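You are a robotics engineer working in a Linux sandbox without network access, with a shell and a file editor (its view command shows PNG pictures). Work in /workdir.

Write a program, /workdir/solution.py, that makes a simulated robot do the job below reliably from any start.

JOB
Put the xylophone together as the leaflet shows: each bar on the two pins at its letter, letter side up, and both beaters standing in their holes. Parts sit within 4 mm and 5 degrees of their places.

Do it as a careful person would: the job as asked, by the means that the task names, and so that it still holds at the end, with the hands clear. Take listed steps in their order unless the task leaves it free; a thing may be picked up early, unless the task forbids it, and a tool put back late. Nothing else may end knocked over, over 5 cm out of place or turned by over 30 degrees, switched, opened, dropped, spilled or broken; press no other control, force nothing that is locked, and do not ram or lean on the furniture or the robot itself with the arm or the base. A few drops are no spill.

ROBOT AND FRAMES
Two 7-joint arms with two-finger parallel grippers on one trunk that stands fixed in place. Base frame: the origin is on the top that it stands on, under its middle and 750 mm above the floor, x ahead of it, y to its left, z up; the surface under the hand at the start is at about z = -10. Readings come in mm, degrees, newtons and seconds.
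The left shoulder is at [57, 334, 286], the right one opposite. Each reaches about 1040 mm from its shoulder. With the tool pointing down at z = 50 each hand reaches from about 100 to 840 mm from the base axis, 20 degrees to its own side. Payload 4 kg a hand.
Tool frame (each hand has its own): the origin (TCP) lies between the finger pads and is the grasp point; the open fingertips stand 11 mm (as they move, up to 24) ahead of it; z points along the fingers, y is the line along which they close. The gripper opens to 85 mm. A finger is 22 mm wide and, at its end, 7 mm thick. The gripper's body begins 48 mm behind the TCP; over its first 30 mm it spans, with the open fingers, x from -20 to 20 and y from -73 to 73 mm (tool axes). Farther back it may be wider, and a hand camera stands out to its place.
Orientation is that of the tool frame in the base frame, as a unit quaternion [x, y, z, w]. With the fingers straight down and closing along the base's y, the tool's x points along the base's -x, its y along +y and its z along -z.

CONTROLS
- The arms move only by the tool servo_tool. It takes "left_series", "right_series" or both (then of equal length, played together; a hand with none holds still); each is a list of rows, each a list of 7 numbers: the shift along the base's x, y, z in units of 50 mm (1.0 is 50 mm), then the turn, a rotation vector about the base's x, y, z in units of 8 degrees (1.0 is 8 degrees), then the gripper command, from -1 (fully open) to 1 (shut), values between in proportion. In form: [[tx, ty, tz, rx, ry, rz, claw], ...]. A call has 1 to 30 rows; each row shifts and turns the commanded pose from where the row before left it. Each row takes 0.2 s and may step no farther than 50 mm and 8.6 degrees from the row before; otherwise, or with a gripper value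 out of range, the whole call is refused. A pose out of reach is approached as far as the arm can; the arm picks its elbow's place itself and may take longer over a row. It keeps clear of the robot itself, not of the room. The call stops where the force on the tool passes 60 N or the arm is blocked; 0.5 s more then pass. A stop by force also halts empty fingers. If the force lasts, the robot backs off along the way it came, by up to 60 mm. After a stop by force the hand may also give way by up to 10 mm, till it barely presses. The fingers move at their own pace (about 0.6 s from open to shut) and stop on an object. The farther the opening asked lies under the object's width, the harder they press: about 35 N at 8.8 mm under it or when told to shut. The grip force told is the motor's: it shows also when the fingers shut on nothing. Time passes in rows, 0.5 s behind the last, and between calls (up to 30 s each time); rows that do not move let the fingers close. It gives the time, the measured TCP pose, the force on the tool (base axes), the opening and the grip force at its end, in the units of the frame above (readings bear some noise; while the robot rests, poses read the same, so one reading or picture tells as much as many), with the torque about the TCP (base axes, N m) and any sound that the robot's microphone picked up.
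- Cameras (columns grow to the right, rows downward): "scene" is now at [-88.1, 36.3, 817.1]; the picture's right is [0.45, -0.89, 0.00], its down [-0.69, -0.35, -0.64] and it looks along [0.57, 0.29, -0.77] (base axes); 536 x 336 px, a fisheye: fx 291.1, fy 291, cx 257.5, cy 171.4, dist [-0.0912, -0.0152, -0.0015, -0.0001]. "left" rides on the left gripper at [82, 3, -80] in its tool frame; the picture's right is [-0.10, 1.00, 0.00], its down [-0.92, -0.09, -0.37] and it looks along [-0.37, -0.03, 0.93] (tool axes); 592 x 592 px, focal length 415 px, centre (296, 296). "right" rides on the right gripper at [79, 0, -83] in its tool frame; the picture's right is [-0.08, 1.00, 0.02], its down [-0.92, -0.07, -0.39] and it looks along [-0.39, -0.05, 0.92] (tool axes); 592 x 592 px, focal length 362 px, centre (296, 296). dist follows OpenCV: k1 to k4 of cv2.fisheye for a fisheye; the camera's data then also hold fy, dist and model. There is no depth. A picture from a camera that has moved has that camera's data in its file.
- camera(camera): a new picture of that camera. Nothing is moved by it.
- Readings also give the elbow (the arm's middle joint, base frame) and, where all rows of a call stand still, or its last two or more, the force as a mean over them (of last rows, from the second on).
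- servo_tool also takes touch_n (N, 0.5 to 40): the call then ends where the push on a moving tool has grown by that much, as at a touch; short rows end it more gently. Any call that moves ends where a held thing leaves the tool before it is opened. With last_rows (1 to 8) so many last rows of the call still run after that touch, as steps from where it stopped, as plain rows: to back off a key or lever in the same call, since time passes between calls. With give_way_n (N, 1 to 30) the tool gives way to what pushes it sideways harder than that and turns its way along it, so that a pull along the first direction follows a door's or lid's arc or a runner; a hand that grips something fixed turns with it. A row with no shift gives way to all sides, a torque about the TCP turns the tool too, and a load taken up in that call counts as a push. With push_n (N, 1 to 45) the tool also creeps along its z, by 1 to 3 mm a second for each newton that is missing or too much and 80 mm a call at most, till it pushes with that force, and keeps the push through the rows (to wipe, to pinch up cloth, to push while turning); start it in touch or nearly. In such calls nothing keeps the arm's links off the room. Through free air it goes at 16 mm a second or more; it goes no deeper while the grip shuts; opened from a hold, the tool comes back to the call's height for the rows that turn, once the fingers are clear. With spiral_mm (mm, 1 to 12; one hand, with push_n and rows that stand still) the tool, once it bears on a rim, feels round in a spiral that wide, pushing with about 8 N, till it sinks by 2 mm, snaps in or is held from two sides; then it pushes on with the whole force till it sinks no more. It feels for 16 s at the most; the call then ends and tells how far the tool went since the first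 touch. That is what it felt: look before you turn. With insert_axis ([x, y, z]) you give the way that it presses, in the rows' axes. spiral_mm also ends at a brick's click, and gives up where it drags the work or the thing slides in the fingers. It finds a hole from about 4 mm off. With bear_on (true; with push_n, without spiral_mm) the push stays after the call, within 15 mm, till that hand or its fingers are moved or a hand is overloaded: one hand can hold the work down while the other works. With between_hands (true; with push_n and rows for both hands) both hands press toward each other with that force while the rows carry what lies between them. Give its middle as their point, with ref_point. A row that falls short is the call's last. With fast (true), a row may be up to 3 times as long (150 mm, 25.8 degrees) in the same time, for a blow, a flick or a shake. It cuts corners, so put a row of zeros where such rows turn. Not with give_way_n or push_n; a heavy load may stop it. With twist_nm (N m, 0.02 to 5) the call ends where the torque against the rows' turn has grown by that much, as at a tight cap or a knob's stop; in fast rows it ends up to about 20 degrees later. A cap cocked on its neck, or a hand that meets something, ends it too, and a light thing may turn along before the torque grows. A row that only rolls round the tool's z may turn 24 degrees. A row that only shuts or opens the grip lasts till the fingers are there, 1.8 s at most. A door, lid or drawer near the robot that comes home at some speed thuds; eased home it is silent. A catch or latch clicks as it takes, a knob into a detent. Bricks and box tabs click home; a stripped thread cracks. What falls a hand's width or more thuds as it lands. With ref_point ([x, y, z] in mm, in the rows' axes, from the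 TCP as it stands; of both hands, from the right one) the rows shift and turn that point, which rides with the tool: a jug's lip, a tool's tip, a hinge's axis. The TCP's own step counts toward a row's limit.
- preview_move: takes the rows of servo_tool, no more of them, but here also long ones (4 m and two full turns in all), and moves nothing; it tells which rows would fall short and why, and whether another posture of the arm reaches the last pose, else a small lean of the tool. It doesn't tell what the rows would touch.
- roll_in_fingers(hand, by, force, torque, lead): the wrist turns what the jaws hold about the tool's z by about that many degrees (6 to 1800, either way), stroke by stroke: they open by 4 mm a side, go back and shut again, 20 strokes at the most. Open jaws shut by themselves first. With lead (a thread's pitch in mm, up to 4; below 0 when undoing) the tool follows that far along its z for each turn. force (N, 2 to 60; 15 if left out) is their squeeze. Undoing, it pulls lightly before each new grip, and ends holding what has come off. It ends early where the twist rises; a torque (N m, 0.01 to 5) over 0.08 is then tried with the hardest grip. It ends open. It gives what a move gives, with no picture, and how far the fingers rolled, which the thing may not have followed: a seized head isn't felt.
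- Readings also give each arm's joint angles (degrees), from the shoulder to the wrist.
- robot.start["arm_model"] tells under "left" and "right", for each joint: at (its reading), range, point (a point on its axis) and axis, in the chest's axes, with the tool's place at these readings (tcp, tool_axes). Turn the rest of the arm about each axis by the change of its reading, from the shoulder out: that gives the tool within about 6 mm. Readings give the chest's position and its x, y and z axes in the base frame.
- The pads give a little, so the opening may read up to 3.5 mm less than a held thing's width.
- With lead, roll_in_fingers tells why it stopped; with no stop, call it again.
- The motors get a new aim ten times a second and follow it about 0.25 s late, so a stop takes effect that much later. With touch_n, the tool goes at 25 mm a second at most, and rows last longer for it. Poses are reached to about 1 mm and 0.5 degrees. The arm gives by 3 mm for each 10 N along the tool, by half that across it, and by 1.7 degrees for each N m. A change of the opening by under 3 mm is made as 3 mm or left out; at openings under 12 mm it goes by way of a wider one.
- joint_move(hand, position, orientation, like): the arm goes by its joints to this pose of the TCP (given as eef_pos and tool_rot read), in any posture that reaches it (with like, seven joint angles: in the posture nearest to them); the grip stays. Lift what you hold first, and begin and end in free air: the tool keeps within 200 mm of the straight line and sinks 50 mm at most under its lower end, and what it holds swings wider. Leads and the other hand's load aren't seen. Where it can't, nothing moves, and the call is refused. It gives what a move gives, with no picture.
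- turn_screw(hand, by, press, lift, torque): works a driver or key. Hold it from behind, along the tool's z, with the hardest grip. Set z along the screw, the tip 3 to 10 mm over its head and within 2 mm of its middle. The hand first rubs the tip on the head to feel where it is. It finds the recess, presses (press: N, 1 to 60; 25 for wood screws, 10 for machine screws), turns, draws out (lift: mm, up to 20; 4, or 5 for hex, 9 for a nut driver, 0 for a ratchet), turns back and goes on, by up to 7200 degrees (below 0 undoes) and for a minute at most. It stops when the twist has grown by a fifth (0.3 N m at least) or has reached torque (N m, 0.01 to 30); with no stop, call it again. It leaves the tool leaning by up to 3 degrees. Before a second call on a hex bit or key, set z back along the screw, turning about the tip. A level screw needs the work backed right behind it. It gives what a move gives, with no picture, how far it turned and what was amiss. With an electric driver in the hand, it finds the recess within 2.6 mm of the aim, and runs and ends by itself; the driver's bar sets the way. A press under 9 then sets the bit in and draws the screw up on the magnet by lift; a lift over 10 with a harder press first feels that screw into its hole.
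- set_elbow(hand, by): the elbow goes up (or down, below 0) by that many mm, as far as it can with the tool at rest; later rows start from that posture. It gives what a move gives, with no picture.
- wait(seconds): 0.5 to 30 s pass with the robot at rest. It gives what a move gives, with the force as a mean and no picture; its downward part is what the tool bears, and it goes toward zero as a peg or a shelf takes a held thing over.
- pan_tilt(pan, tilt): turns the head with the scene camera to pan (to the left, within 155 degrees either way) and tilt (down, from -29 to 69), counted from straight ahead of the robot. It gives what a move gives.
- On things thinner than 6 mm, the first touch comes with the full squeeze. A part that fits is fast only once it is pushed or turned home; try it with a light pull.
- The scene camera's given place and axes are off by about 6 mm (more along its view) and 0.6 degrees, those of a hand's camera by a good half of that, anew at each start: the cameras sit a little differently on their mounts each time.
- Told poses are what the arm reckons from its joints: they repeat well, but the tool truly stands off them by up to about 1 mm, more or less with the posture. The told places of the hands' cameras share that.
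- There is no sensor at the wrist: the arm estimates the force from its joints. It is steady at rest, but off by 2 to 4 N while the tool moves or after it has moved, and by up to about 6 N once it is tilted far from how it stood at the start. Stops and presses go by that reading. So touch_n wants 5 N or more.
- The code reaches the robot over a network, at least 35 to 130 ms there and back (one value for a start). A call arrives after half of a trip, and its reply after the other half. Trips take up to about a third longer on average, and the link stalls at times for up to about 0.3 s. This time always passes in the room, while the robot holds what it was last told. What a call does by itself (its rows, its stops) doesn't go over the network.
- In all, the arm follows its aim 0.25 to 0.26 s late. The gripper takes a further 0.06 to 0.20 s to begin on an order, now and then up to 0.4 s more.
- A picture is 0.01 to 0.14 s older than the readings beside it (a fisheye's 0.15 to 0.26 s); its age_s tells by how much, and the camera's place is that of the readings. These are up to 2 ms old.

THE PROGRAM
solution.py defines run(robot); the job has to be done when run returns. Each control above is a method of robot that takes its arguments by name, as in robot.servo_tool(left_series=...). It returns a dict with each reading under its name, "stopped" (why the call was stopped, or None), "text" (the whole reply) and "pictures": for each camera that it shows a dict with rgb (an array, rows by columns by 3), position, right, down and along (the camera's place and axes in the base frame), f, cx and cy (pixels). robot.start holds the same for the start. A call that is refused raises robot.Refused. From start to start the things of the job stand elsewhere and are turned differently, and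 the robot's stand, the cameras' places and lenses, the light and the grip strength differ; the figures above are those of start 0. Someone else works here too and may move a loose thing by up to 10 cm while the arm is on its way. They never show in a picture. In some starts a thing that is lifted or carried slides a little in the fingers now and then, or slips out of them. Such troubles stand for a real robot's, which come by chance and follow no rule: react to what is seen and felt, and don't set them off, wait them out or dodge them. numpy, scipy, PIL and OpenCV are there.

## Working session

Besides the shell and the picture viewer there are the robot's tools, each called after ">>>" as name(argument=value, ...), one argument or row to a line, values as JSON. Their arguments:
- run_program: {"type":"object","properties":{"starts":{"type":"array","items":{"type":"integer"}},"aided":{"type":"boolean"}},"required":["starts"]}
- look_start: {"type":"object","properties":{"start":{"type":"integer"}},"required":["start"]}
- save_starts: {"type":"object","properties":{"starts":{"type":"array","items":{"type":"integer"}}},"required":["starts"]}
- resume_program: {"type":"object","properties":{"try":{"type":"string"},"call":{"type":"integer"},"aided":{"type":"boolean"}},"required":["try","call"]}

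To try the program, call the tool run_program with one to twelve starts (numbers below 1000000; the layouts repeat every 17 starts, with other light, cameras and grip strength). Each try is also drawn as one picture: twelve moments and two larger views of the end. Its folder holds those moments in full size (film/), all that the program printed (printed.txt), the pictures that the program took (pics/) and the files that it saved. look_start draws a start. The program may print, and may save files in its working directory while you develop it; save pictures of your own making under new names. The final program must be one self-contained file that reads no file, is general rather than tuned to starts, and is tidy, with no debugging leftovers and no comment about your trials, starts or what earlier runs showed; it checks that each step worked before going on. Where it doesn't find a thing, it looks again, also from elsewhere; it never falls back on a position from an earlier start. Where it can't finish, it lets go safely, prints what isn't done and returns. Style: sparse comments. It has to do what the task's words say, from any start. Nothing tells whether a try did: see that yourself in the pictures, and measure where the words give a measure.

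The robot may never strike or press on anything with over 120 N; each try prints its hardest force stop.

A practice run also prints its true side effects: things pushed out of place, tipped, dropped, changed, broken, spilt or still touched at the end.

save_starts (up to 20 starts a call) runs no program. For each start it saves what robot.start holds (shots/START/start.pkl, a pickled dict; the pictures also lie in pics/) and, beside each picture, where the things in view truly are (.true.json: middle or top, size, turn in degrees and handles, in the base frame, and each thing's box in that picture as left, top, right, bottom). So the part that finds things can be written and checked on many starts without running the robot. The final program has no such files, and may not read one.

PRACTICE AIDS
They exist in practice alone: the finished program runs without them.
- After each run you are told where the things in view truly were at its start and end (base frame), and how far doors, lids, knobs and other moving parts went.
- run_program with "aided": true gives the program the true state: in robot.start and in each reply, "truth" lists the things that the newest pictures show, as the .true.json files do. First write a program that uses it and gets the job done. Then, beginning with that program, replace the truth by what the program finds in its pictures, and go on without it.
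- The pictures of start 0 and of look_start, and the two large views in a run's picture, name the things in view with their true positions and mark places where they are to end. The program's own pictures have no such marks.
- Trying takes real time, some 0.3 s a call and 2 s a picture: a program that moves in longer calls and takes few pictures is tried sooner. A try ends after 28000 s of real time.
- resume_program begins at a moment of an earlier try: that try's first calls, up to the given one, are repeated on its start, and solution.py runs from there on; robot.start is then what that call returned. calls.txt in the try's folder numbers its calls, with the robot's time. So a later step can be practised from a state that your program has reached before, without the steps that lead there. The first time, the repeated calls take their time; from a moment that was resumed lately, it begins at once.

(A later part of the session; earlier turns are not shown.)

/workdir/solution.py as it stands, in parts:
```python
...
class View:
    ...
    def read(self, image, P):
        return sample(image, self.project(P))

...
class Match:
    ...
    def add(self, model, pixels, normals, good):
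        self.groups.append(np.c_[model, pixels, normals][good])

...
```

```bash
cd /workdir && sed -n 960,1380p solution.py
```

```text
    def look(self, name):
        data = self.robot.camera(camera=name)["pictures"][name]
        return View(self.cameras[name], data)


class Hand:
    def __init__(self, rig, name):
        self.rig, self.name = rig, name
        self.aim, self.opening = self.pose(), 85.0
        self.grasp, self.load = None, np.zeros((0, 4))
        self.parked = False
        self.eye = View(rig.cameras[name], rig.robot.start["pictures"][name])
        self.eye.camera = self.aim.inverse() @ self.eye.told

    def reading(self, what):
        return np.array(self.rig.readings[f"{self.name}_{what}"])

    def pose(self):
        return Pose(self.reading("eef_pos"), Rotation.from_quat(self.reading("tool_rot")).as_matrix())

    def look(self):
        return self.rig.look(self.name)

    def sees(self, P):
        """Whether these points of the tool frame lie well inside the hand's picture."""
        return self.eye.shows(self.eye.project(P), 28).all()

    def viewpoint(self, target, distance, yaw, lean):
        """Tool pose from which the hand's camera sees the target a little above the picture's middle."""
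        R = pointing(yaw, lean)
        return within_reach(self.name, Pose(target - R @ self.eye.camera([0, -0.12 * distance, distance]), R))

    def rows(self, path, step, swing=8.0):
        rows, claw = [], 1 - self.opening / 42.5
        for a, b in zip([self.aim] + path, path):
            shift, rotation = b.p - a.p, turn_between(a.R, b.R)
            count = int(max(np.linalg.norm(shift) / step, np.linalg.norm(rotation) / swing)) + 1
            rows += [np.r_[shift / 50 / count, rotation / 8 / count, claw].tolist()] * count
        return rows

    def reaches(self, *legs):
        stride = sum(map(len, legs)) // (30 - len(legs)) + 1
        coarse = [pose for leg in legs for pose in leg[::-stride][::-1]]
        try:
            reply = self.rig.robot.preview_move(**{f"{self.name}_series": self.rows(coarse, np.inf, np.inf)})
        except self.rig.robot.Refused:
            return False
        return "fall short" not in reply["text"]

    def push(self, path, step, **options):
        """Follows the path and returns why it was stopped, if it was."""
        rows, stopped, self.parked = self.rows(path, step), None, False
        while rows and not stopped:
            stopped = self.rig.call("servo_tool", **{f"{self.name}_series": rows[:30]}, **options)
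            rows = rows[30:]
        # The joints stick a little, so the aim is a better guess of the commanded pose than one reading.
        goal, now = path[-1], self.pose()
        shift, rotation = now.p - goal.p, turn_between(goal.R, now.R)
        trust = 1.0 if stopped or np.linalg.norm(shift) > 1.8 or np.linalg.norm(rotation) > 0.9 else 0.3
        self.aim = Pose(goal.p + trust * shift, turn(trust * rotation) @ goal.R)
        return stopped

    def move(self, path, step=45.0, **options):
        stopped = self.push(path, step, **options)
        if stopped:
            raise Trouble(stopped)
        if np.linalg.norm(self.aim.p - path[-1].p) > 5 or np.linalg.norm(turn_between(self.aim.R, path[-1].R)) > 3:
            raise NoWay(f"the {self.name} hand fell short of its goal")

    def rise(self, by, step=25.0):
        self.move([within_reach(self.name, self.aim.shifted(by * UP))], step)

    def jaws(self, opening):
        self.opening = float(np.clip(opening, 0, 85))
        self.push([self.aim] * 2, 1.0)
        return float(self.reading("finger_gap"))

    def let_go(self, opening):
        self.jaws(opening)
        self.grasp, self.load = None, self.load[:0]

    def spin(self):
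        joints = self.reading("joint angles")
        return joints[6] + joints[4] * np.cos(np.radians(joints[5]))

    def blend(self, start, goal, spin=0.0, corners=()):
        """Poses along straight legs through the corners, turning the way that the last joint allows."""
        here, there = (heading(wrist_of(self.name, pose)) for pose in (start, goal))
        first = np.r_[(*tilt_and_yaw(turn(-here * UP) @ start.R), here)]
        last = np.r_[(*tilt_and_yaw(turn(-there * UP) @ goal.R), there)]
        first[3] = wrap(first[3] + SIDE[self.name] * spin) - SIDE[self.name] * spin
        stops = np.array([start.p, *corners, goal.p])
        way = np.r_[0, np.cumsum(np.linalg.norm(np.diff(stops, axis=0), axis=1) + 1e-6)]
        count = int(max(way[-1] / 40, np.linalg.norm([*(last - first)[:2], (last - first)[3:].sum()]) / 7)) + 1
        path = []
        for t in np.arange(count) / count:
            angles = first + t * (last - first)
            path.append(Pose([np.interp(t * way[-1], way, axis) for axis in stops.T],
                             turn(angles[4] * UP) @ turn(angles[:3]) @ pointing(angles[3])))
        return [within_reach(self.name, pose) for pose in path + [goal]]

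    def spheres(self):
        return np.vstack([hand_spheres(max(self.opening, self.reading("finger_gap"))), self.load])

    def routes(self, table, start, goal, spin=0.0):
        """Ways to the goal that keep the hand and its load clear of things, the lowest first."""
        spheres, low, x = self.spheres(), min(max(start.p[2], goal.p[2]), 280), table.frame.p[0] + 30
        needed = np.minimum(table.gaps([start, goal], spheres).min(0) - 3, 12)
        for z in sorted((low, low + 50, low + 130, 380)):
            above, over = (pose.shifted(max(z - pose.p[2], 0) * UP) for pose in (start, goal))
            for corners in ([], [[x, start.p[1], z]], [[x, goal.p[1], z]], [[x, start.p[1], z], [x, goal.p[1], z]]):
                path = self.blend(above, over, spin, corners) + [goal]
                if (table.gaps(path, spheres) >= needed).all():
                    yield path

    def travel(self, table, goal):
        self.raise_elbow()
        for path in itertools.islice(self.routes(table, self.aim, goal, self.spin()), 6):
            if self.reaches(path):
                for leg in np.array_split(path, len(path) // 12 + 1):
                    self.move(list(leg), 25.0 if len(self.load) else 45.0)
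                    self.raise_elbow(150)
                return
        raise NoWay(f"the {self.name} hand has no clear way")

    def elbow_swing(self):
        sideways = unit(np.cross(UP, wrist_of(self.name, self.aim)))
        return abs((self.reading("elbow") - shoulder(self.name)) @ sideways)

    def raise_elbow(self, limit=80):
        if self.elbow_swing() > limit:
            self.rig.call("set_elbow", hand=self.name, by=200)

    def withdraw(self, goal):
        highs = [within_reach(self.name, self.aim.shifted([ahead, 0, max(0, 350 - self.aim.p[2])])) for ahead in (0, 80, 160)]
        high = first(high for high in highs if self.reaches([high])) or highs[0]
        if self.push([high], 45.0) or self.aim.p[2] < 300 or self.push(self.blend(self.aim, goal, self.spin()), 45.0):
            raise Trouble(f"the {self.name} hand could not withdraw")

    def unwind(self, limit=75):
        """Brings a wound-up arm back upright, with the tool in line with the forearm so that it swings little."""
        self.raise_elbow()
        if self.elbow_swing() > 2 * limit or np.abs(self.reading("joint angles")[[2, 4]]).max() > limit:
            goal = Pose(shoulder(self.name) + [520, 0, 190], pointing(0, 58))
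            self.withdraw(goal)
            self.rig.call("joint_move", hand=self.name, position=goal.p.tolist(), like=upright_joints(self.name, goal).tolist(),
                          orientation=Rotation.from_matrix(goal.R).as_quat().tolist())
            self.aim = self.pose()

    def park(self):
        if not self.parked:
            azimuth = 55 * SIDE[self.name]
            self.unwind()
            self.withdraw(Pose(shoulder(self.name) + turn(azimuth * UP) @ [290, 0, 130], pointing(azimuth)))
            self.parked = True


# ---------------------------------------------------------------- choosing grasps

class Grasp:
    """A hand, the jaws' opening, and a thing's pose in the tool frame, where it is taken and where it is put."""

    def __init__(self, cost, name, opening, hold, start, goal):
        self.cost, self.name, self.opening, self.hold, self.start, self.goal = cost, name, opening, hold, start, goal

    def tool_at(self, thing):
        return thing @ self.hold.inverse()

    def is_like(self, other):
        return self.name == other.name and apart(self.tool_at(self.goal), other.tool_at(other.goal), 100 * np.eye(3)) < 30


def easiest_first(grasps):
    return sorted((grasp for grasp in grasps if np.isfinite(grasp.cost)), key=lambda grasp: grasp.cost)


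def spun(pose, rotvec):
    return Pose(pose.p, pose.R @ turn(rotvec), pose.scale)


def same_way_round(bar, like):
    return bar if bar.R[:, 0] @ like.R[:, 0] > 0 else spun(bar, 180 * UP)


def backed_off(tool, by):
    return tool.shifted(-by * tool.R[:, 2])


def pinch(lean, along, depth, scale):
    """A thing's pose in the tool frame when it is gripped at `along` its x, the fingertips `depth` under its origin."""
    R = pointing(0, lean)
    lowest = FINGERTIP * -R[2, 2] + 11 * abs(R[2, 0])
    return Pose([along - 18 * R[0, 2], 0, lowest - depth], R).inverse() @ Pose(0 * UP, np.eye(3), scale)


def width_held(hold):
    return np.abs(hold.R[1]) @ [0, BAR_WIDTH, BAR_HEIGHT] * hold.scale


def crowding(gaps):
    """Cost of coming near things with the fingers and the hand's body; infinite where they would touch."""
    fingers, body = gaps[..., :12].min(), gaps[..., 12:].min()
    return np.inf if fingers < 0.3 or body < 2 else 6 * max(0, 3 - fingers) + max(0, 15 - body)


def takings(table, tool, width, thing):
    """(cost, hand, opening) for coming at the thing along the tool's axis."""
    way, spheres = [backed_off(tool, by) for by in (0, 20, 70)], hand_spheres(width)
    if (tool(spheres[:, :3])[:, 2] - spheres[:, 3]).min() < table.frame.p[2]:
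        return []
    near, spare = min((crowding(table.gaps(way, hand_spheres(width + spare), thing)) + 1.5 * (12 - spare), spare)
                      for spare in (12, 8, 5))
    near += 40 * sum(np.linalg.norm(tool([0, 0, 18]) - miss) < 8 for miss in table.misses)
    costs = {name: near + max(strain(name, way[0]), strain(name, way[-1])) for name in SIDE}
    return [(cost, name, width + spare) for name, cost in costs.items() if np.isfinite(cost)]


def bar_grasps(table, k, bar, goal):
    """Ways in which one hand can take the bar and bring it to the goal."""
    found, width, itself = [], BAR_WIDTH * bar.scale, table.loose.get(k)
    for lean, along in itertools.product((0, 10, 20, 30, 40, -10), (0, -12, 12, -25, 25)):
        hold = pinch(lean, along, BAR_HEIGHT * bar.scale - 2.5, bar.scale)
        takes, puts = [], []
        for start, end in ((spun(bar, yaw * UP), spun(goal, yaw * UP)) for yaw in (0, 180)):
            takes += [(*taking, start) for taking in takings(table, start @ hold.inverse(), width, itself)]
            tool = end @ hold.inverse()
            body = table.gaps([tool], hand_spheres(width + 10)[16:], itself).min()
            near = np.inf if body < 2 else max(0, 15 - body)
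            puts += [(near + max(strain(name, tool), strain(name, tool.shifted(55 * UP))), name, end) for name in SIDE]
        for (taking, name, opening, start), (putting, other, end) in itertools.product(takes, puts):
            if name == other:
                swing = np.linalg.norm(turn_between(start.R, end.R))
                cost = taking + putting + max(0.6 * lean, -1.5 * lean) + 0.5 * abs(along + 4) + 0.04 * swing
                found.append(Grasp(cost, name, opening, hold, start, end))
    return easiest_first(found)


def mountings(table, k):
    return bar_grasps(table, k, table.loose[k], table.slot(k))


def bar_rim(k):
    return points(np.linspace(-0.5, 0.5, 15) * BAR_LENGTH[k], [-BAR_WIDTH / 2, BAR_WIDTH / 2], -5)


def free_spots(table, thing, goal, lying, body, yaws):
    """Poses in which the thing would lie free on the table, first those that are on its way to the goal."""
    places = points(np.arange(200, 500, 35), table.middle + np.arange(-480, 481, 30), table.frame.p[2])
    between = [350, (thing.p[1] + goal.p[1]) / 2, 0]
    for place, yaw in itertools.product(sorted(places, key=lambda p: np.linalg.norm(p - between)), yaws):
        spot = Pose(place, turn(yaw * UP), thing.scale) @ lying
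        if table.distance(spot(body), thing).min() > 22:
            yield spot


def bar_relayings(table, k):
    """Ways to lay the bar on a free spot from which it can be mounted."""
    bar, slot, found = table.loose[k], table.slot(k), []
    spots = free_spots(table, bar, slot, Pose(BAR_HEIGHT * UP, np.eye(3)), bar_rim(k), (0, 90))
    for spot in itertools.islice(spots, 0, 60, 3):
        onward = bar_grasps(table, k, spot, slot)
        for grasp in bar_grasps(table, k, bar, spot)[:3] if onward else ():
            grasp.cost += onward[0].cost
            found.append(grasp)
    return easiest_first(found)


def turnings(table, k):
    """Ways to take a bar that lies anyhow and hold it out with its lettered face toward the other hand."""
    bar, found = table.loose[k], []
    for quarters, yaw, lean, along, depth in itertools.product(range(1, 4), (0, 180), (0, 15, 30), (-20, 20, -38, 38), (11, 7)):
        hold = spun(pinch(lean, along, depth * bar.scale, bar.scale), yaw * UP) @ rolled(quarters)
        tool = bar @ hold.inverse()
        for cost, name, opening in takings(table, tool, width_held(hold), bar) if tool.R[2, 2] < -0.6 else ():
            for camera_side in (0, 180):
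                R = turn([-SIDE[name] * (45 if quarters % 2 else 90), 0, 0]) @ pointing(camera_side, lean)
                offer = Pose([340, 0, 270], R)
                taker = opposite(name)
                effort = strain(name, offer) + strain(taker, offer @ hold @ receiving(offer @ hold, hold).inverse())
                if (offer @ hold).R[1, 2] * SIDE[taker] > 0.5:
                    found.append(Grasp(cost + effort + 0.6 * lean + abs(along) - 4 * depth, name, opening, hold, bar, offer @ hold))
    return easiest_first(found)


def receiving(bar, other_hold):
    """The hold, from the lettered side, on a bar that the other hand holds out."""
    taken = other_hold.inverse()([0, 0, 18])[0] * bar.scale
    forward = np.sign(bar.R[0, 0])
    return spun(pinch(0, forward * (taken - 56 * np.sign(taken)), 11, bar.scale), 90 * (1 - forward) * UP)


def draggings(table, k):
    """Ways to draw a hemmed-in bar clear under the shut fingertips."""
    bar, later, found, presses = table.loose[k], copy.copy(table), [], []
    quarters = round(heading(bar.R[2, [2, 1]]) / 90)
    for lean, yaw in itertools.product((0, 10, 20, 30, 40), (0, 90, 180, 270)):
        hold = spun(pinch(lean, 0, 0, bar.scale), yaw * UP) @ rolled(quarters)
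        presses += [(cost + lean + 10 * (yaw % 180 > 0), name, hold) for cost, name, _ in takings(table, bar @ hold.inverse(), 0, bar)]
    for shift in points([0, -30, 30, -60, 60], [0, -10, 10, -20, 20, -30, 30, -60, 60], 0)[1:] @ turn(-heading(bar.R[:, 0]) * UP):
        free = [table.distance(bar(bar_rim(k)) + share * shift, bar).min() for share in (0, 0.3, 0.6, 1)]
        if min(free) >= min(free[0] - 1, 4):
            moved = bar.shifted(shift)
            later.loose = {**table.loose, k: moved}
            onward = turnings(later, k) if quarters else bar_grasps(later, k, moved, moved)
            for cost, name, hold in presses if onward else ():
                cost += strain(name, moved @ hold.inverse()) + onward[0].cost + 0.3 * np.linalg.norm(shift)
                found.append(Grasp(cost, name, 37.0, hold, bar, moved))
    return easiest_first(found)


def beater_hold(table, beater, lean, along, yaw=0):
    """The hold on the shaft at `along`; with a yaw of 0 the ball is on the camera's side."""
    place = beater([along, 0, 0])
    depth = np.clip(min(place[2] - table.frame.p[2], table.frame_distance(place)) - 2, 3, 7 + abs(lean) / 5)
    return spun(pinch(lean, 0, depth, beater.scale), yaw * UP) @ Pose([-along, 0, 0], np.eye(3))


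def standings(table, hold, socket, beater):
    """(cost, hand, goal) for standing a beater that is held so in the socket, from all sides."""
    found = []
    for angle in range(0, 360, 15):
        goal = spun(table.socket(socket), [angle, 0, 0])
        tool = goal @ hold.inverse()
        way = [tool, tool.shifted(70 * UP), backed_off(tool, 50)]
        costs = {name: max(strain(name, pose) for pose in way) for name in SIDE}
        if np.isfinite(min(costs.values())):
            gap = table.gaps(way, hand_spheres(24), beater).min()
            found += [(cost + 2 * max(0, 23 - gap), name, goal) for name, cost in costs.items() if gap > 7]
    return found


def beater_grasps(table, beater, socket, leans=(-30, -20, -10, 0, 10), places=range(-104, -39, 8)):
    """Ways in which one hand can take the beater by its shaft and stand it in the socket."""
    found = []
    for lean, along in itertools.product(leans, places):
        hold = beater_hold(table, beater, lean, along)
        takes = takings(table, beater @ hold.inverse(), 2 * SHAFT_RADIUS, beater)
        puts = standings(table, hold, socket, beater) if takes else []
        for (taking, name, opening), (putting, other, goal) in itertools.product(takes, puts):
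            if name == other:
                found.append(Grasp(taking + putting + abs(lean + 20) + 0.4 * abs(along + 66), name, opening, hold, beater, goal))
    return easiest_first(found)


def beater_relayings(table, beater, socket):
    """Ways to lay the beater on a free spot from which it can be stood up."""
    lying, found = Pose([75, 0, 12.5], turn([0, -2.7, 0])), []
    spots = free_spots(table, beater, table.socket(socket), lying, np.linspace(TIP, -0.1 * TIP, 12), (0, 90, 180, 270))
    onward = easiest_first(grasp for spot in itertools.islice(spots, 0, 150, 5)
                           for grasp in beater_grasps(table, spot, socket, [-20], [-64])[:1])
    for lean, along, yaw in itertools.product((0, 15, 30, -15), range(-110, -29, 20), (0, 180)):
        hold = beater_hold(table, beater, lean, along, yaw)
        for (taking, name, opening), then in itertools.product(takings(table, beater @ hold.inverse(), 2 * SHAFT_RADIUS, beater), onward[:6]):
            for putting, other, _ in takings(table, then.start @ hold.inverse(), 2 * SHAFT_RADIUS, beater):
                if name == other:
                    cost = taking + putting + then.cost + abs(lean) + 0.4 * abs(along + 60)
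                    found.append(Grasp(cost, name, opening, hold, beater, then.start))
    return easiest_first(found)


def easing(table, name, socket):
    """The tool's pose behind a leaning beater's ball, and the push that brings the ball nearest to the middle."""
    others, ways = copy.copy(table), []
    others.standing = table.standing - {socket}
    for askew, lean, side in itertools.product((0, 12, -12, 35, -35, 55, -55, 75, -75), (0, 15, -15, 30, -30), (1, -1)):
        back = np.cos(np.radians(askew)) * turn(askew * UP) @ table.offsets[socket]
        run_up = 5 * unit(back)
        tool = Pose(table.ball(socket) + run_up, pointing(heading(side * back), lean)).nudged([20 * side, 0, -13, 0, 0, 0])
        way = [backed_off(tool, by) for by in range(0, 51, 5)]
        gap = others.gaps(way, hand_spheres(NOTCH)).min()
        cost = max(strain(name, way[0]), strain(name, way[-1])) + 2 * abs(askew) + 0.4 * abs(lean) + 3 * max(0, 8 - gap)
        if gap > 3 and np.isfinite(cost):
            ways.append((cost, tool, -back - run_up))
    if not ways:
        raise Trouble("no hand gets at its ball")
    return min(ways, key=lambda way: way[0])[1:]


def next_beater(table):
    """The beater to stand next, with its socket, such that it is least in the way of the other."""
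    def least_cost(table, beater, socket):
        return min((grasp.cost for grasp in beater_grasps(table, beater, socket, (-25, -10, 5), (-85, -66, -45))), default=300)

    def total_cost(option):
        beater, socket = option
        later = copy.copy(table)
        later.standing, later.beaters = table.standing | {socket}, [other for other in table.beaters if other is not beater]
        return least_cost(table, beater, socket) + sum(least_cost(later, other, 1 - socket) for other in later.beaters)

    return min(itertools.product(table.beaters, {0, 1} - table.standing), key=total_cost)


# ---------------------------------------------------------------- the job

class Job:
    def __init__(self, robot):
        self.rig = Rig(robot)
        self.hands = {name: Hand(self.rig, name) for name in SIDE}
        self.table = self.mishap = self.setback = None
        self.measured = self.frame_in_doubt = False
        self.tried, self.troubles = [], {}

    def use(self, name):
        """The named hand, once the other is out of its way."""
        for hand in self.hands.values():
            if hand.name != name:
                hand.park()
        if name:
            self.hands[name].unwind()
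        return self.hands.get(name)

    def view_from(self, hand, tool):
        hand.travel(self.table, within_reach(hand.name, tool))
        return hand.look()

    def any_view(self, hand, tools, awkward=20, room=25):
        """A list with the view from the first of these poses that the hand can take easily, if there is one."""
        for tool in (within_reach(hand.name, tool) for tool in tools):
            if strain(hand.name, tool) < awkward and self.table.gaps([tool], hand.spheres()).min() > room:
                with suppress(NoWay):
```

```bash
cd /workdir && sed -n 1380,1680p solution.py
```

```text
                with suppress(NoWay):
                    return [self.view_from(hand, tool)]
        return []

    # ---- finding things

    def glance(self, pan):
        self.rig.call("pan_tilt", pan=float(pan), tilt=55)
        return self.rig.look("scene")

    def overview(self, z, yaws, scales, least):
        """Rough poses of the frame and the leaflet, from the head."""
        self.use(None)
        for pan in (0, 25, -25):
            _, frame = spot_frame(self.glance(pan), z, yaws, scales)
            view = self.glance(heading(frame.p + [400, 0, 0]) + pan / 3)
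            score, frame = spot_frame(view, z, yaws, scales)
            seen, leaflet = spot_leaflet(view, frame)
            if score > least and seen > 0.5:
                return frame, leaflet
        raise Trouble("the frame and the leaflet were not found")

    def lookouts(self, name, farther=False):
        y, side = self.table.middle, SIDE[name]
        places = ((400, 120, 10), (300, 540, -5), (300, 250, -10), (500, 500, 25)) if farther else ((470, 380, 22), (330, 400, 5))
        return [Pose([x, y + side * out, 380], pointing(0, lean)) for x, out, lean in places]

    def views_of(self, hand, target, angles):
        """Views of a point from round it, each given as a swing, a lean and a distance."""
        toward, views = heading(target - shoulder(hand.name)), []
        hand.opening = 85.0
        for swing, lean, distance in angles:
            views += self.any_view(hand, [
                hand.viewpoint(target, distance + farther, toward + SIDE[hand.name] * swing * share, lean + more)
                for more in (0, 8, -12, 25) for share in (1, 0.6) for farther in (0, 80)])
        return views

    def measure(self):
        """Finds the frame exactly, calibrates the hands' cameras on it and notes what lies around."""
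        rough, leaflet = self.overview(-5, [(-140, -40), (40, 140)], (0.88, 1.12), 0.55)
        self.table = Table(rough, leaflet)
        around, far, near = [], [], []
        for name in SIDE:
            hand = self.use(name)
            hand.opening = 85.0
            around += [self.view_from(hand, tool) for tool in self.lookouts(name)]
            own = self.views_of(hand, rough(30 * UP), ((80, 25, 330), (0, -12, 330), (0, 15, 380), (-80, 25, 330)))
            if len(own) < 2:
                raise Trouble(f"the {name} hand could not look at the frame")
            self.rig.cameras[name].green = np.median([board_green(view, rough) for view in own])
            far += own
            near += self.views_of(hand, rough(30 * UP), [(0, 10, 230)])
        frame, support = calibrate(far, rough, (24, 20, 16, 12, 9, 6, 4, 3))
        if support < 70:
            raise Trouble("the frame could not be measured")
        frame, _ = calibrate(far + near + around, frame, (10, 7, 5, 3, 2, 2))
        self.table = Table(frame, leaflet.shifted(frame.p - rough.p))
        for view in around:
            view.source.wood = table_warmth(view, frame) + 0.22
        for view in around:
            self.notice_bars(view)
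            self.notice_beaters(view)
        self.measured = True

    def in_the_open(self, view, thing):
        return self.table.frame_distance(np.linspace(thing.p, view.camera.p, 100)).min() > 0

    def notice_bars(self, view):
        """Notes the bars that the view shows lying on the table, and returns them."""
        table = self.table
        bars = find_bars(view, table.frame(BAR_HEIGHT * UP)[2], table.frame.scale)
        bars = {k: bar for k, bar in bars.items() if k not in table.seated and self.in_the_open(view, bar)}
        table.loose.update(bars)
        return bars

    def notice_beaters(self, view):
        table, eye = self.table, view.camera.p
        balls = [table.landing(eye, ball) for ball in find_balls(view, table.frame(17 * UP)[2]) if not table.hides(eye, [ball])]
        seen = list(filter(None, (beater_with(view, ball, table.frame.scale) for ball in balls)))
        unseen = [old for old in table.beaters if all(np.linalg.norm(old.p - new.p) > 25 for new in seen)]
        table.beaters = (seen + unseen)[:2 - len(table.standing)]
        table.rest = first(spot_rest(view, beater(TIP / 2), table.frame) for beater in seen) or table.rest
        return seen

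    def search(self, found):
        """Looks over the table, from more and more places, until `found()`."""
        names = sorted(SIDE, key=lambda name: self.hands[name].parked)
        for farther, name in itertools.product((False, True), names):
            for tool in self.lookouts(name, farther):
                if found():
                    return
                hand = self.use(name)
                hand.opening = 85.0
                for view in self.any_view(hand, [tool]):
                    self.notice_bars(view)
                    self.notice_beaters(view)
        if not found():
            raise NotFound("it was not found")

    # ---- taking and letting go

    def choose(self, grasps, marks, distance=70):
        """The first grasp that keeps the marks in sight and with which an arm gets to the thing and on to the goal."""
        grasps = [grasp for grasp in grasps if self.hands[grasp.name].sees(grasp.hold(marks) + distance * UP)]
        grasps.sort(key=lambda grasp: grasp.cost + 25 * max(sum(map(grasp.is_like, self.tried)), 1))
        for grasp in grasps[:8] + grasps[8:100:4]:
            hand = self.use(grasp.name)
            hand.opening = grasp.opening
            tool, put = grasp.tool_at(grasp.start), grasp.tool_at(grasp.goal)
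            way = first(hand.routes(self.table, hand.aim, backed_off(tool, 70), hand.spin()))
            carry = first(hand.routes(self.table, tool.shifted(30 * UP), put.shifted(50 * UP)))
            if way and carry and hand.reaches(way, [tool], carry[:1], carry, [put]):
                self.tried.append(grasp)
                return grasp
        return None

    def reach_for(self, hand, grasp, lies_right):
        """Goes in until the thing is between the jaws, as `lies_right(view)` has to confirm."""
        tool = grasp.tool_at(grasp.start)
        hand.move([backed_off(tool, 45), backed_off(tool, 20)], 20.0)
        stopped = hand.push([tool], 5.0, touch_n=9)
        if hand.pose().p[2] > tool.p[2] + 4 or not lies_right(hand.look()):
            self.table.misses.append(tool([0, 0, 18]))
            self.table.forget(grasp.start)
            hand.move([backed_off(tool, 70)], 20.0)
            raise Trouble("it is not between the jaws")
        if stopped:
            hand.rise(1.5)

    def grip(self, hand, grasp, width, load, radius):
        gap = hand.jaws(0)
        self.table.forget(grasp.start)
        if abs(gap + 1 - width) > 3:
            self.table.misses.append(hand.aim([0, 0, 18]))
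            hand.jaws(grasp.opening)
            raise Trouble("the jaws missed it")
        grasp.hold = hand.pose().inverse() @ grasp.start
        hand.grasp, hand.load = grasp, np.c_[grasp.hold(load), np.full(len(load), radius)]
        hand.rise(30, 10.0)

    def lay_down(self, hand, goal):
        """Lays what the hand holds on the goal or, if there is no way there, straight down."""
        tool = hand.grasp.tool_at(goal)
        try:
            hand.travel(self.table, tool.shifted(30 * UP))
        except NoWay:
            tool = hand.aim.shifted((self.table.frame.p[2] - hand.aim.p[2]) * UP)
        hand.push([tool.shifted(-UP)], 4.0, touch_n=7)
        hand.let_go(hand.grasp.opening)
        hand.move([within_reach(hand.name, backed_off(hand.aim, 70))], 20.0)

    # ---- bars

    def advance_bar(self, k):
        table = self.table
        if k not in table.loose:
            self.look_for_bar(k)
        if k in table.seated:
            return
        face_up = table.loose[k].R[2, 2] > 0.7
        plans = [(mountings, self.mount_bar), (bar_relayings, self.relay_bar)] if face_up else [(turnings, self.turn_bar)]
        for ways, act in plans + [(draggings, self.drag_bar)]:
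            grasp = self.choose(ways(table, k), holes_of(k) + BAR_HEIGHT * UP)
            if grasp:
                hand = self.hands[grasp.name]
                self.approach_bar(hand, grasp, k)
                act(hand, grasp, k)
                return
        raise NoWay("no hand can take it")

    def study_bar(self, k, place):
        """Looks from several sides for the bar near this place, however it lies; tells whether it was found."""
        table, hand = self.table, self.use(nearer_hand(place))
        for distance in (380, 260):
            place = np.array([*place[:2], table.frame.p[2]])
            views = self.views_of(hand, place, ((80, -5, distance), (0, 25, distance), (-80, -5, distance)))
            rough = len(views) > 1 and spot_stray_bar(views, k, place, table.frame.scale, table.woodwork())
            if not rough:
                return False
            place = rough.p
        bar = fit_stray_bar(views, rough, k)
        if bar and apart(same_way_round(bar, table.slot(k)), table.slot(k), holes_of(k)) < 4:
            table.seated.add(k)
        elif bar:
            table.loose[k] = bar
        return bool(bar)

    def look_for_bar(self, k):
        """Looks where the last mishap was, then for a bar that lies flat, then closely all over the table."""
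        table = self.table
        if self.mishap is None or not self.study_bar(k, self.mishap):
            try:
                self.search(lambda: k in table.loose)
            except NotFound:
                if not any(self.study_bar(k, place) for place in points([260, 480], table.middle + np.linspace(-450, 450, 4), 0)):
                    raise

    def approach_bar(self, hand, grasp, k):
        table, view = self.table, self.view_from(hand, backed_off(grasp.tool_at(grasp.start), 70))
        flat = table.lies_flat(grasp.start)
        bar = self.notice_bars(view).get(k) if flat else refit_stray_bar(view, grasp.start, k)
        if not bar:
            del table.loose[k]
            raise Trouble("it is not where it was seen")
        bar = table.loose[k] = same_way_round(bar @ rolled(2) if flat and not shows_letter(view, bar) else bar, grasp.start)
        if apart(bar, grasp.start, holes_of(k)) > 6:
            raise Trouble("it does not lie as it seemed to")
        grasp.start = bar

    def take_bar(self, hand, grasp, k, fit=fit_held_bar):
        def lies_right(view):
            seen = fit(view, bar, k)
            return seen and apart(seen, bar, holes_of(k)) < 6

        bar = grasp.start
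        self.reach_for(hand, grasp, lies_right)
        body = points(np.linspace(-0.5, 0.5, 11) * (BAR_LENGTH[k] - 14), [-6, 6], -7)
        self.grip(hand, grasp, width_held(grasp.hold), body, 8.0)

    def turn_bar(self, hand, grasp, k):
        """The other hand takes the bar over from its lettered side and lays it down."""
        table, taker, offer = self.table, self.hands[opposite(hand.name)], grasp.tool_at(grasp.goal)
        hold = receiving(grasp.goal, grasp.hold)
        spots = free_spots(table, grasp.start, table.slot(k), Pose(BAR_HEIGHT * UP, np.eye(3)), bar_rim(k), (0, 90, 180, 270))
        spot = first(spot for spot in spots for cost, name, _ in takings(table, spot @ hold.inverse(), BAR_WIDTH, grasp.start)
                     if name == taker.name and cost < 15)
        if not spot:
            raise Trouble("there is no room to lay it down")
        onward = Grasp(0, taker.name, 40.0, hold, spot, spot)
        self.take_bar(hand, grasp, k, refit_stray_bar)
        hand.travel(table, offer)
        bar = refit_stray_bar(hand.look(), hand.pose() @ grasp.hold, k)
        if not bar:
            raise Trouble("it is not seen in the jaws")
        taker.opening = 46.0
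        taker.travel(table, backed_off(onward.tool_at(bar), 70))
        taker.move([onward.tool_at(bar)], 5.0, touch_n=12)
        if abs(taker.jaws(0) - width_held(hold)) < 4:
            taker.grasp, taker.load = onward, np.c_[(hold @ grasp.hold.inverse())(hand.load[:, :3]), hand.load[:, 3]]
        else:
            hand, taker = taker, hand
        hand.let_go(46)
        hand.move([backed_off(hand.aim, 90)], 15.0)
        hand.park()
        self.lay_down(taker, taker.grasp.start)
        self.mishap = taker.aim.p
        self.notice_bars(taker.look())

    def relay_bar(self, hand, grasp, k):
        self.take_bar(hand, grasp, k)
        self.lay_down(hand, grasp.goal)
        self.notice_bars(hand.look())

    def drag_bar(self, hand, grasp, k):
        tool = grasp.tool_at(grasp.start)
        hand.opening = 0.0
        hand.move([backed_off(tool, 40), tool.shifted(10 * UP)], 15.0)
        if hand.push([tool.shifted(-6 * UP)], 2.0, touch_n=6):
            hand.push([hand.aim.shifted((grasp.goal.p - grasp.start.p) * [1, 1, 0])], 3.0, push_n=8)
        hand.push([hand.aim.shifted(20 * UP)], 10.0)
        hand.opening = grasp.opening
        hand.move([within_reach(hand.name, backed_off(hand.aim, 60))], 15.0)
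        self.table.forget(grasp.start)
        self.mishap = grasp.goal.p
        if self.table.lies_flat(grasp.start):
            self.notice_bars(hand.look())

    def slot_in_view(self, view, k):
        """The slot as this view shows it; near views tell little about the way along the frame, so that counts less."""
        table = self.table
        frame, support = refit_frame(view, table.frame, table.seated | {k}, 2)
        slot = frame @ table.frame.inverse() @ table.slot(k)
        along, across, _ = (slot.p - table.slot(k).p) @ frame.R
        trust = min(support / 60, 1)
        seen = support >= 15 or any(fit_seated_bar(view, table.slot(j), j) for j in table.seated if abs(j - k) <= 2)
        if not seen or trust * abs(across) > 3.5:
            raise Trouble("the frame is not where it was")
        return Pose(table.slot(k).p + trust * frame.R @ [np.clip(along, -1.6, 1.6) / 2, across, 0], slot.R, slot.scale)

    def line_up_bar(self, hand, grasp, k, height):
        """Holds the bar over its pins; the bar and the frame are measured in the same picture."""
        for tolerance in (0.7, 0.9, 1.1, 1.3, 1.5):
            view, tool = hand.look(), hand.pose()
            bar = fit_held_bar(view, tool @ grasp.hold, k)
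            if bar is None:
                raise Trouble("it is not seen in the jaws")
            grasp.hold = tool.inverse() @ bar
            grasp.goal = same_way_round(self.slot_in_view(view, k), bar)
            goal = grasp.goal.shifted(height * UP)
            error = goal(holes_of(k)) - bar(holes_of(k))
            if (np.abs(error) < tolerance * np.array([1, 1, 3])).all():
                return
            hand.move([grasp.tool_at(goal)], 10.0)
        raise Trouble("it could not be lined up with its pins")

    def mount_bar(self, hand, grasp, k):
        table = self.table
        self.take_bar(hand, grasp, k)
        pin = (PIN_TOP - SEAT) * table.frame.scale
        hand.travel(table, grasp.tool_at(grasp.goal).shifted((pin + 22) * UP))
        self.frame_in_doubt = True
```

```bash
cd /workdir && sed -n 1680,1930p solution.py
```

```text
        self.frame_in_doubt = True
        self.line_up_bar(hand, grasp, k, pin + 8)
        seat = grasp.tool_at(grasp.goal)
        # There is no room for a finger beside a seated bar, so there the bar slides the last bit down its pins.
        tips = seat(points([-11, 11], 0, FINGERTIP))[:, 2].min()
        short = 0.5 + (grasp.goal.p[2] - tips if {k - 1, k + 1} & table.seated else 0)
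        stopped = hand.push([seat.shifted(min(short, pin - 10) * UP)], 4.0, touch_n=8)
        if stopped and hand.pose().p[2] - seat.p[2] > pin - 8:
            raise Trouble("it did not go onto its pins")
        self.frame_in_doubt = False
        hand.let_go(BAR_WIDTH * table.frame.scale + 8)
        hand.rise(70)
        if not is_seated(hand.look(), table.slot(k), k):
            raise Trouble("it does not sit on its pins")
        table.seated.add(k)

    # ---- beaters

    def advance_beater(self):
        table = self.table
        self.search(lambda: table.beaters)
        rough, socket = next_beater(table)
        beater = self.study_beater(rough)
        for ways, act, marks, distance in ((beater_grasps, self.stand_beater, [CROWN, TIP], 0),
                                           (beater_relayings, self.relay_beater, [CROWN], 70),
                                           (beater_grasps, self.stand_beater, [CROWN], 0)):
            grasp = self.choose(ways(table, beater, socket), marks, distance)
            if grasp:
                hand = self.hands[grasp.name]
                self.take_beater(hand, grasp)
                act(hand, grasp, socket)
                return
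        raise NoWay("no hand can take it")

    def study_beater(self, rough):
        """Measures the beater's height and slope from both of its sides."""
        table, hand, views, beater = self.table, self.use(nearer_hand(rough(TIP / 2))), [], None
        hand.opening, body = 0.0, rough(np.linspace(CROWN, TIP, 6))
        for side in (1, -1):
            tools = [hand.viewpoint(rough([-80, side * aside, 0]), distance, heading(rough.R[:, 0]) + yaw, lean)
                     for yaws in ((0, 180), (90, 270)) for aside in (85, 55, 130) for distance in (250, 310, 380)
                     for yaw in yaws for lean in (0, 15, -15)]
            views += self.any_view(hand, [tool for tool in tools
                                          if hand.sees(tool.inverse()(body)) and not table.hides(tool(hand.eye.camera.p), body)])
        for view in views:
            for seen in self.notice_beaters(view):
                if len(views) == 2 and np.linalg.norm(seen.p - rough.p) < 25:
                    beater = beater or fit_lying_beater(views, seen, view.camera.p)
        table.beaters = [other for other in table.beaters if np.linalg.norm(other.p - rough.p) >= 25]
        if not beater:
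            raise Trouble("it is not where it was seen")
        table.beaters.append(beater)
        return beater

    def take_beater(self, hand, grasp):
        def lies_right(view):
            seen = first(fit_beater([view], beater, [3, 3, 0.2, 0.01, 0.1, 2], (14, 10, 6, 4, 3), needed)
                         for needed in ((8, 35, 0), (0, 35, 6)))
            return seen and apart(seen, beater, [0 * TIP, TIP / 2]) < 5

        beater = grasp.start
        if not lies_right(self.view_from(hand, backed_off(grasp.tool_at(beater), 70))):
            raise Trouble("it is not where it was seen")
        self.reach_for(hand, grasp, lies_right)
        self.grip(hand, grasp, 2 * SHAFT_RADIUS * beater.scale, np.linspace(0 * TIP, TIP + [7, 0, 0], 14), 8.0)

    def relay_beater(self, hand, grasp, _):
        self.lay_down(hand, grasp.goal)

    def measure_held_beater(self, hand, grasp, hover):
        """Measures the hold with the tip seen against the green board, near the pose `hover`."""
        table, sight = self.table, hover.R @ (grasp.hold(TIP) - hand.eye.camera.p)
        behind = (hover @ grasp.hold)(TIP)
        behind += sight * (table.frame(BOARD_TOP * UP)[2] - behind[2]) / sight[2]
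        backdrops = table.frame([[55, 100, BOARD_TOP], [185, -82, BOARD_TOP], [135, SLOT_Y, BOARD_TOP]])
        for view in self.any_view(hand, [hover.shifted(backdrop - behind) for backdrop in backdrops] + [hover], 60, 8):
            beater = fit_held_beater(view, hand.pose() @ grasp.hold, hand.pose()([0, 0, 18]))
            if not beater:
                raise Trouble("it is not seen in the jaws")
            grasp.hold = hand.pose().inverse() @ beater

    def insert_beater(self, hand, grasp, socket):
        """Whether the beater went to the bottom of its socket."""
        table, lift = self.table, (SOCKET_DEPTH + 42) * UP
        self.measure_held_beater(hand, grasp, grasp.tool_at(grasp.goal).shifted(lift))
        view = self.view_from(hand, grasp.tool_at(grasp.goal).shifted(lift))
        held = hand.pose() @ grasp.hold
        seen = fit_beater([view], held, [3, 0.5, 3, 0.01, 0.01, 0.01], (8, 5, 3), (16, 0, 0))
        if not seen or np.linalg.norm(seen.p - held.p) > 2:
            return False
        frame = fit_socket(view, table.frame, socket) or table.frame
        seat = grasp.tool_at(grasp.goal).shifted(frame.p - table.frame.p)
        hand.move([seat.shifted((SOCKET_DEPTH + 10) * UP)], 10.0)
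        hand.push([seat.shifted(-6 * UP)], 3.0, touch_n=7)
        if hand.pose().p[2] - seat.p[2] > 6:
            hand.push([hand.aim] * 2, 1.0, push_n=8, spiral_mm=5, insert_axis=[0, 0, -1])
        home = -3.5 < hand.pose().p[2] - seat.p[2] < 6
        if not home:
            hand.push([seat.shifted(lift)], 10.0)
        return home

    def stand_beater(self, hand, grasp, socket):
        self.frame_in_doubt = True
        if not any(self.insert_beater(hand, grasp, socket) for _ in range(3)):
            raise Trouble("it did not go into its hole")
        self.frame_in_doubt = False
        hand.let_go(24)
        hand.push([backed_off(hand.aim, 50)], 15.0)
        self.inspect_socket(hand, socket)
        if socket not in self.table.standing:
            raise Trouble("it does not stand in its hole")

    def inspect_socket(self, hand, socket):
        """Notes whether a beater stands in the socket, and how far its ball is from upright."""
        table, place = self.table, self.table.socket(socket)
        table.standing.add(socket)
        backdrop, toward = table.frame(SOCKETS[socket] * [1, 1.5, 0]), heading(place.p - shoulder(hand.name))
        tools = [hand.viewpoint(place.p, distance, toward + swing, lean)
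                 for distance in (200, 280) for swing in (0, 45, -45, 90, -90) for lean in (0, 15, 30, 45)]
        tools.sort(key=lambda tool: rod_distance(place.p, backdrop, tool(hand.eye.camera.p)) + strain(hand.name, tool))
        for view in (view for skip in range(3) for view in self.any_view(hand, tools[skip::3])):
            beater = fit_standing_ball(view, place)
            if beater:
                table.offsets[socket] = (beater.p - place.p) * [1, 1, 0]
                if np.linalg.norm(table.offsets[socket]) < 3.8:
                    table.upright.add(socket)
                return
        table.standing.remove(socket)

    def straighten_beater(self):
        """Eases a leaning beater's ball back over its socket, in the notch between the fingers' edges."""
        table = self.table
        socket = min(table.standing - table.upright)
        hand = self.use(nearer_hand(table.ball(socket)))
        self.inspect_socket(hand, socket)
        if socket in table.standing - table.upright:
            tool, push = easing(table, hand.name, socket)
            hand.opening = NOTCH * table.frame.scale
            hand.travel(table, backed_off(tool, 50))
            hand.move([tool], 5.0, touch_n=8)
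            hand.move([tool.shifted(push)] * 3 + [tool.shifted(push - 6 * unit(push))], 1.0)
            hand.move([tool, backed_off(tool, 50)], 10.0)

    # ---- the whole

    def confirm_frame(self):
        """Whether a hand finds the frame about where it is thought to be; a small shift is followed."""
        table = self.table
        for view in self.views_of(self.use(nearer_hand(table.frame.p)), table.frame(30 * UP), [(0, 15, 380)]):
            frame, support = refit_frame(view, table.frame, table.seated, 8)
            if support >= 120 - 7 * len(table.seated):
                if apart(frame, table.frame, LETTERS) > 2:
                    table.frame = Pose([*frame.p[:2], table.frame.p[2]], frame.R, frame.scale)
                return True
        return False

    def relocate_frame(self):
        table, was = self.table, self.table.frame
        if not self.confirm_frame():
            yaws = heading(was.R[:, 0]) + np.array([-50, 50])
            table.frame, table.leaflet = self.overview(was.p[2], [yaws], (was.scale, was.scale + 0.001), 0.3)
            if not self.confirm_frame():
                table.frame = was
                raise Trouble("the frame was not found again")

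    def inspect_bars(self):
        """Looks at the whole row of bars and takes those that are missing off the list."""
        table = self.table
        hand = self.use(min(SIDE, key=lambda name: self.hands[name].parked))
        hand.opening, seen = 85.0, set()
        for target in (table.slot(k).p for k in (3, 8, *range(12)) if k in table.seated - seen):
            toward = heading(target - shoulder(hand.name))
            tools = [hand.viewpoint(target, distance, share * toward, lean)
                     for distance in (330, 400) for share in (0, 0.5, 1) for lean in (10, 25, 40, -5)]
            for view in self.any_view(hand, tools):
                seen |= {k for k in table.seated if bar_likeness(view, table.slot(k), k)[0] > 0.8 and shows_letter(view, table.slot(k))}
        table.seated &= seen

    def recover(self):
        """Draws the hands back and lays down what they still hold."""
        for hand in sorted(self.hands.values(), key=lambda hand: bool(hand.grasp)):
            if not hand.parked:
                if hand.grasp and hand.reading("finger_gap") > 4:
                    self.tried.append(hand.grasp)
                    self.hands[opposite(hand.name)].park()
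                    hand.push([within_reach(hand.name, hand.aim.shifted(np.clip(300 - hand.aim.p[2], 0, 50) * UP))], 20.0)
                    self.lay_down(hand, hand.grasp.start)
                else:
                    hand.let_go(hand.opening)
                    hand.push([within_reach(hand.name, backed_off(hand.aim, np.clip(320 - hand.aim.p[2], 0, 50)))], 20.0)
                self.mishap = hand.aim([0, 0, 70])
        if isinstance(self.setback, NoWay):
            self.use(None)
        if self.frame_in_doubt:
            self.frame_in_doubt = False
            self.relocate_frame()

    def insist(self, what, step, done, attempts=12):
        """Repeats the step until its work is done, and notes what last went wrong."""
        self.troubles.setdefault(what, "it is not in its place")
        for _ in range(attempts):
            if done():
                return
            try:
                if self.setback:
                    self.recover()
                self.setback = None
                step()
            except (Trouble, ArithmeticError, ValueError) as trouble:
                self.troubles[what] = self.setback = trouble
                if isinstance(trouble, NotFound):
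                    return

    def assemble(self):
        table = self.table
        for k in range(12):
            self.insist(f"bar {NOTES[k]}", lambda: self.advance_bar(k), lambda: k in table.seated)
        for count in (1, 2):
            self.insist("beater", self.advance_beater, lambda: len(table.standing) >= count)
            self.insist("beater", self.straighten_beater, lambda: table.standing == table.upright)

    def inspect(self):
        table = self.table
        self.insist("bars", self.inspect_bars, lambda: False, 1)
        table.standing, table.upright = {0, 1}, set()
        self.insist("beater", self.straighten_beater, lambda: table.standing == table.upright)

    def undone(self):
        if not self.measured:
            return ["frame"]
        return [f"bar {NOTES[k]}" for k in range(12) if k not in self.table.seated] + ["beater"] * (2 - len(self.table.upright))

    def clear_hands(self):
        self.insist("hands", lambda: self.use(None), lambda: all(hand.parked for hand in self.hands.values()), 3)


def run(robot):
    job = Job(robot)
    job.insist("frame", job.measure, lambda: job.measured, 3)
    for _ in range(2):
        if job.measured and job.undone():
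            job.assemble()
            job.inspect()
    job.clear_hands()
    for what in job.undone():
        print(f"Not done: {what} ({job.troubles[what]}).")
```

```bash
cd /workdir && python3 - <<'E'
import ast,re,collections
s=open('solution.py').read(); t=ast.parse(s)
names=set()
for n in ast.walk(t):
    if isinstance(n,(ast.FunctionDef,ast.ClassDef)): names.add(n.name)
    if isinstance(n,ast.Name) and isinstance(n.ctx,ast.Store): names.add(n.id)
    if isinstance(n,ast.Attribute) and isinstance(n.ctx,ast.Store): names.add(n.attr)
c=collections.Counter(re.findall(r'\w+',s))
print([n for n in names if c[n]<2])
# unused locals
for f in ast.walk(t):
    if isinstance(f,ast.FunctionDef):
        st={n.id for n in ast.walk(f) if isinstance(n,ast.Name) and isinstance(n.ctx,ast.Store)}|{a.arg for a in f.args.args}
        ld={n.id for n in ast.walk(f) if isinstance(n,ast.Name) and isinstance(n.ctx,ast.Load)}
        u=st-ld-{'_','self'}
        if u: print(f.name,u)
import builtins
defined=names|{a.arg for f in ast.walk(t) if isinstance(f,(ast.FunctionDef,ast.Lambda)) for a in f.args.args+[x for x in (f.args.vararg,f.args.kwarg) if x]}|set(dir(builtins))|{'np','cv2','copy','itertools','suppress','differential_evolution','Rotation','refusal','trouble'}
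print('undefined',{n.id for n in ast.walk(t) if isinstance(n,ast.Name)}-defined)
print(max(map(len,s.splitlines())))
E
python3 -c "import solution"; cp solution.py dev/final_v1.py
```

```text
['__call__', 'ray', '__matmul__']
drag_bar {'k'}
undefined set()
142
```

>>> run_program(
  starts=[114,103,104],
)

```text
start 114: the program ran to its end; ended at 635 s after 461 calls; force stops 0; side effects: none; picture: runs/030_start114/film.png
truly, at the start (base frame, mm): xylophone frame middle [303.0, -116.0, 23.0], turned -95.0 degrees; low c note bar middle [439.0, 424.0, -3.0], turned 97.0 degrees; low d note bar middle [244.0, -369.0, -3.0], turned 85.0 degrees; low e note bar middle [257.0, 271.0, -3.0], turned -83.0 degrees; low f note bar middle [260.0, -465.0, -3.0], turned -95.0 degrees; low g note bar middle [229.0, -585.0, -3.0], turned -119.0 degrees; low a note bar middle [432.0, 328.0, -3.0], turned -114.0 degrees; low h note bar middle [420.0, 203.0, -3.0], turned -26.0 degrees; high c note bar middle [253.0, 226.0, -3.0], turned -87.0 degrees; high d note bar middle [513.0, 158.0, -3.0], turned -4.0 degrees; high f note bar middle [288.0, 155.0, -3.0], turned 87.0 degrees; high g note bar middle [263.0, -525.0, -3.0], turned 68.0 degrees; beater middle [386.0, -499.0, 6.0], turned 155.0 degrees; beater middle [429.0, -508.0, 9.0], turned -6.0 degrees; leaflet middle [599.0, -213.0, 132.0], turned -94.0 degrees
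truly, at the end (base frame, mm): xylophone frame middle [303.0, -116.0, 23.0], turned -95.0 degrees; low c note bar middle [327.0, 60.0, 37.0], turned 85.0 degrees; low d note bar middle [324.0, 27.0, 37.0], turned 85.0 degrees; low e note bar middle [321.0, -5.0, 37.0], turned -96.0 degrees; low f note bar middle [318.0, -37.0, 37.0], turned -95.0 degrees; low g note bar middle [316.0, -69.0, 37.0], turned -94.0 degrees; low a note bar middle [313.0, -101.0, 37.0], turned -95.0 degrees; low h note bar middle [311.0, -133.0, 37.0], turned -95.0 degrees; high c note bar middle [308.0, -165.0, 37.0], turned -95.0 degrees; high d note bar middle [306.0, -198.0, 37.0], turned 86.0 degrees; high e note bar middle [302.0, -229.0, 37.0], turned -96.0 degrees; high f note bar middle [300.0, -261.0, 37.0], turned 85.0 degrees; high g note bar middle [298.0, -293.0, 37.0], turned 84.0 degrees; beater middle [391.0, -246.0, 94.0], turned -73.0 degrees; beater middle [385.0, -302.0, 94.0], turned 109.0 degrees

start 103: the program ran to its end; ended at 595 s after 463 calls; force stops 0; side effects: none; picture: runs/030_start103/film.png
truly, at the start (base frame, mm): xylophone frame middle [260.0, 15.0, 33.0], turned -95.0 degrees; low c note bar middle [186.0, -420.0, 4.0], turned -101.0 degrees; low d note bar middle [159.0, -499.0, 4.0], turned -88.0 degrees; low e note bar middle [315.0, 440.0, 4.0], turned -95.0 degrees; low f note bar middle [262.0, 389.0, 4.0], turned 85.0 degrees; low g note bar middle [572.0, 298.0, 4.0], turned 53.0 degrees; low a note bar middle [128.0, -236.0, 4.0], turned 85.0 degrees; low h note bar middle [388.0, 511.0, 4.0], turned -92.0 degrees; high c note bar middle [388.0, 324.0, 4.0], turned -5.0 degrees; high d note bar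 middle [221.0, -302.0, 4.0], turned 84.0 degrees; high e note bar middle [213.0, -360.0, 4.0], turned 84.0 degrees; high f note bar middle [199.0, 298.0, 4.0], turned -93.0 degrees; high g note bar middle [217.0, 345.0, 4.0], turned 86.0 degrees; beater middle [346.0, -346.0, 6.0], turned -19.0 degrees; beater middle [393.0, -352.0, 14.0], turned 16.0 degrees; leaflet middle [571.0, -53.0, 124.0], turned -91.0 degrees
truly, at the end (base frame, mm): xylophone frame middle [260.0, 15.0, 33.0], turned -95.0 degrees; low c note bar middle [289.0, 215.0, 49.0], turned -95.0 degrees; low d note bar middle [285.0, 179.0, 49.0], turned -96.0 degrees; low e note bar middle [282.0, 142.0, 49.0], turned -95.0 degrees; low f note bar middle [278.0, 106.0, 49.0], turned 84.0 degrees; low g note bar middle [275.0, 70.0, 49.0], turned 85.0 degrees; low a note bar middle [272.0, 32.0, 49.0], turned 85.0 degrees; low h note bar middle [268.0, -3.0, 49.0], turned -95.0 degrees; high c note bar middle [265.0, -40.0, 49.0], turned 85.0 degrees; high d note bar middle [261.0, -76.0, 49.0], turned 83.0 degrees; high e note bar middle [257.0, -112.0, 49.0], turned 85.0 degrees; high f note bar middle [254.0, -148.0, 49.0], turned -96.0 degrees; high g note bar middle [252.0, -186.0, 49.0], turned 84.0 degrees; beater middle [351.0, -199.0, 113.0], turned 111.0 degrees; beater middle [356.0, -133.0, 113.0], turned -50.0 degrees

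start 104: the program ran to its end; ended at 809 s after 595 calls; force stops 0; side effects: none; picture: runs/030_start104/film.png
truly, at the start (base frame, mm): xylophone frame middle [317.0, -9.0, 28.0], turned -88.0 degrees; low c note bar middle [290.0, 438.0, -2.0], turned 86.0 degrees; low d note bar middle [224.0, 259.0, -2.0], turned 96.0 degrees; low e note bar middle [267.0, -277.0, -2.0], turned -90.0 degrees; low f note bar middle [268.0, -501.0, -2.0], turned 103.0 degrees; low g note bar middle [401.0, -567.0, -2.0], turned -91.0 degrees; low a note bar middle [222.0, 305.0, -2.0], turned 94.0 degrees; low h note bar middle [274.0, 376.0, -2.0], turned -91.0 degrees; high c note bar middle [288.0, -341.0, -2.0], turned 93.0 degrees; high d note bar middle [319.0, -420.0, -2.0], turned 90.0 degrees; high e note bar middle [235.0, 498.0, -2.0], turned -87.0 degrees; high f note bar middle [400.0, 313.0, -2.0], turned 1.0 degrees; high g note bar middle [508.0, 331.0, -2.0], turned 21.0 degrees; beater middle [428.0, -358.0, 11.0], turned -2.0 degrees; beater middle [476.0, -365.0, 11.0], turned -2.0 degrees; leaflet middle [664.0, 29.0, 118.0], turned -86.0 degrees
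truly, at the end (base frame, mm): xylophone frame middle [317.0, -9.0, 28.0], turned -88.0 degrees; low c note bar middle [321.0, 192.0, 43.0], turned 92.0 degrees; low d note bar middle [322.0, 156.0, 43.0], turned 92.0 degrees; low e note bar middle [322.0, 118.0, 43.0], turned -88.0 degrees; low f note bar middle [324.0, 81.0, 43.0], turned 91.0 degrees; low g note bar middle [324.0, 46.0, 43.0], turned -89.0 degrees; low a note bar middle [327.0, 9.0, 43.0], turned 92.0 degrees; low h note bar middle [327.0, -28.0, 43.0], turned -89.0 degrees; high c note bar middle [329.0, -64.0, 43.0], turned 92.0 degrees; high d note bar middle [330.0, -100.0, 43.0], turned 92.0 degrees; high e note bar middle [331.0, -137.0, 43.0], turned -86.0 degrees; high f note bar middle [332.0, -174.0, 43.0], turned -88.0 degrees; high g note bar middle [334.0, -211.0, 43.0], turned 92.0 degrees; beater middle [435.0, -210.0, 108.0], turned 116.0 degrees; beater middle [432.0, -146.0, 108.0], turned -67.0 degrees
```

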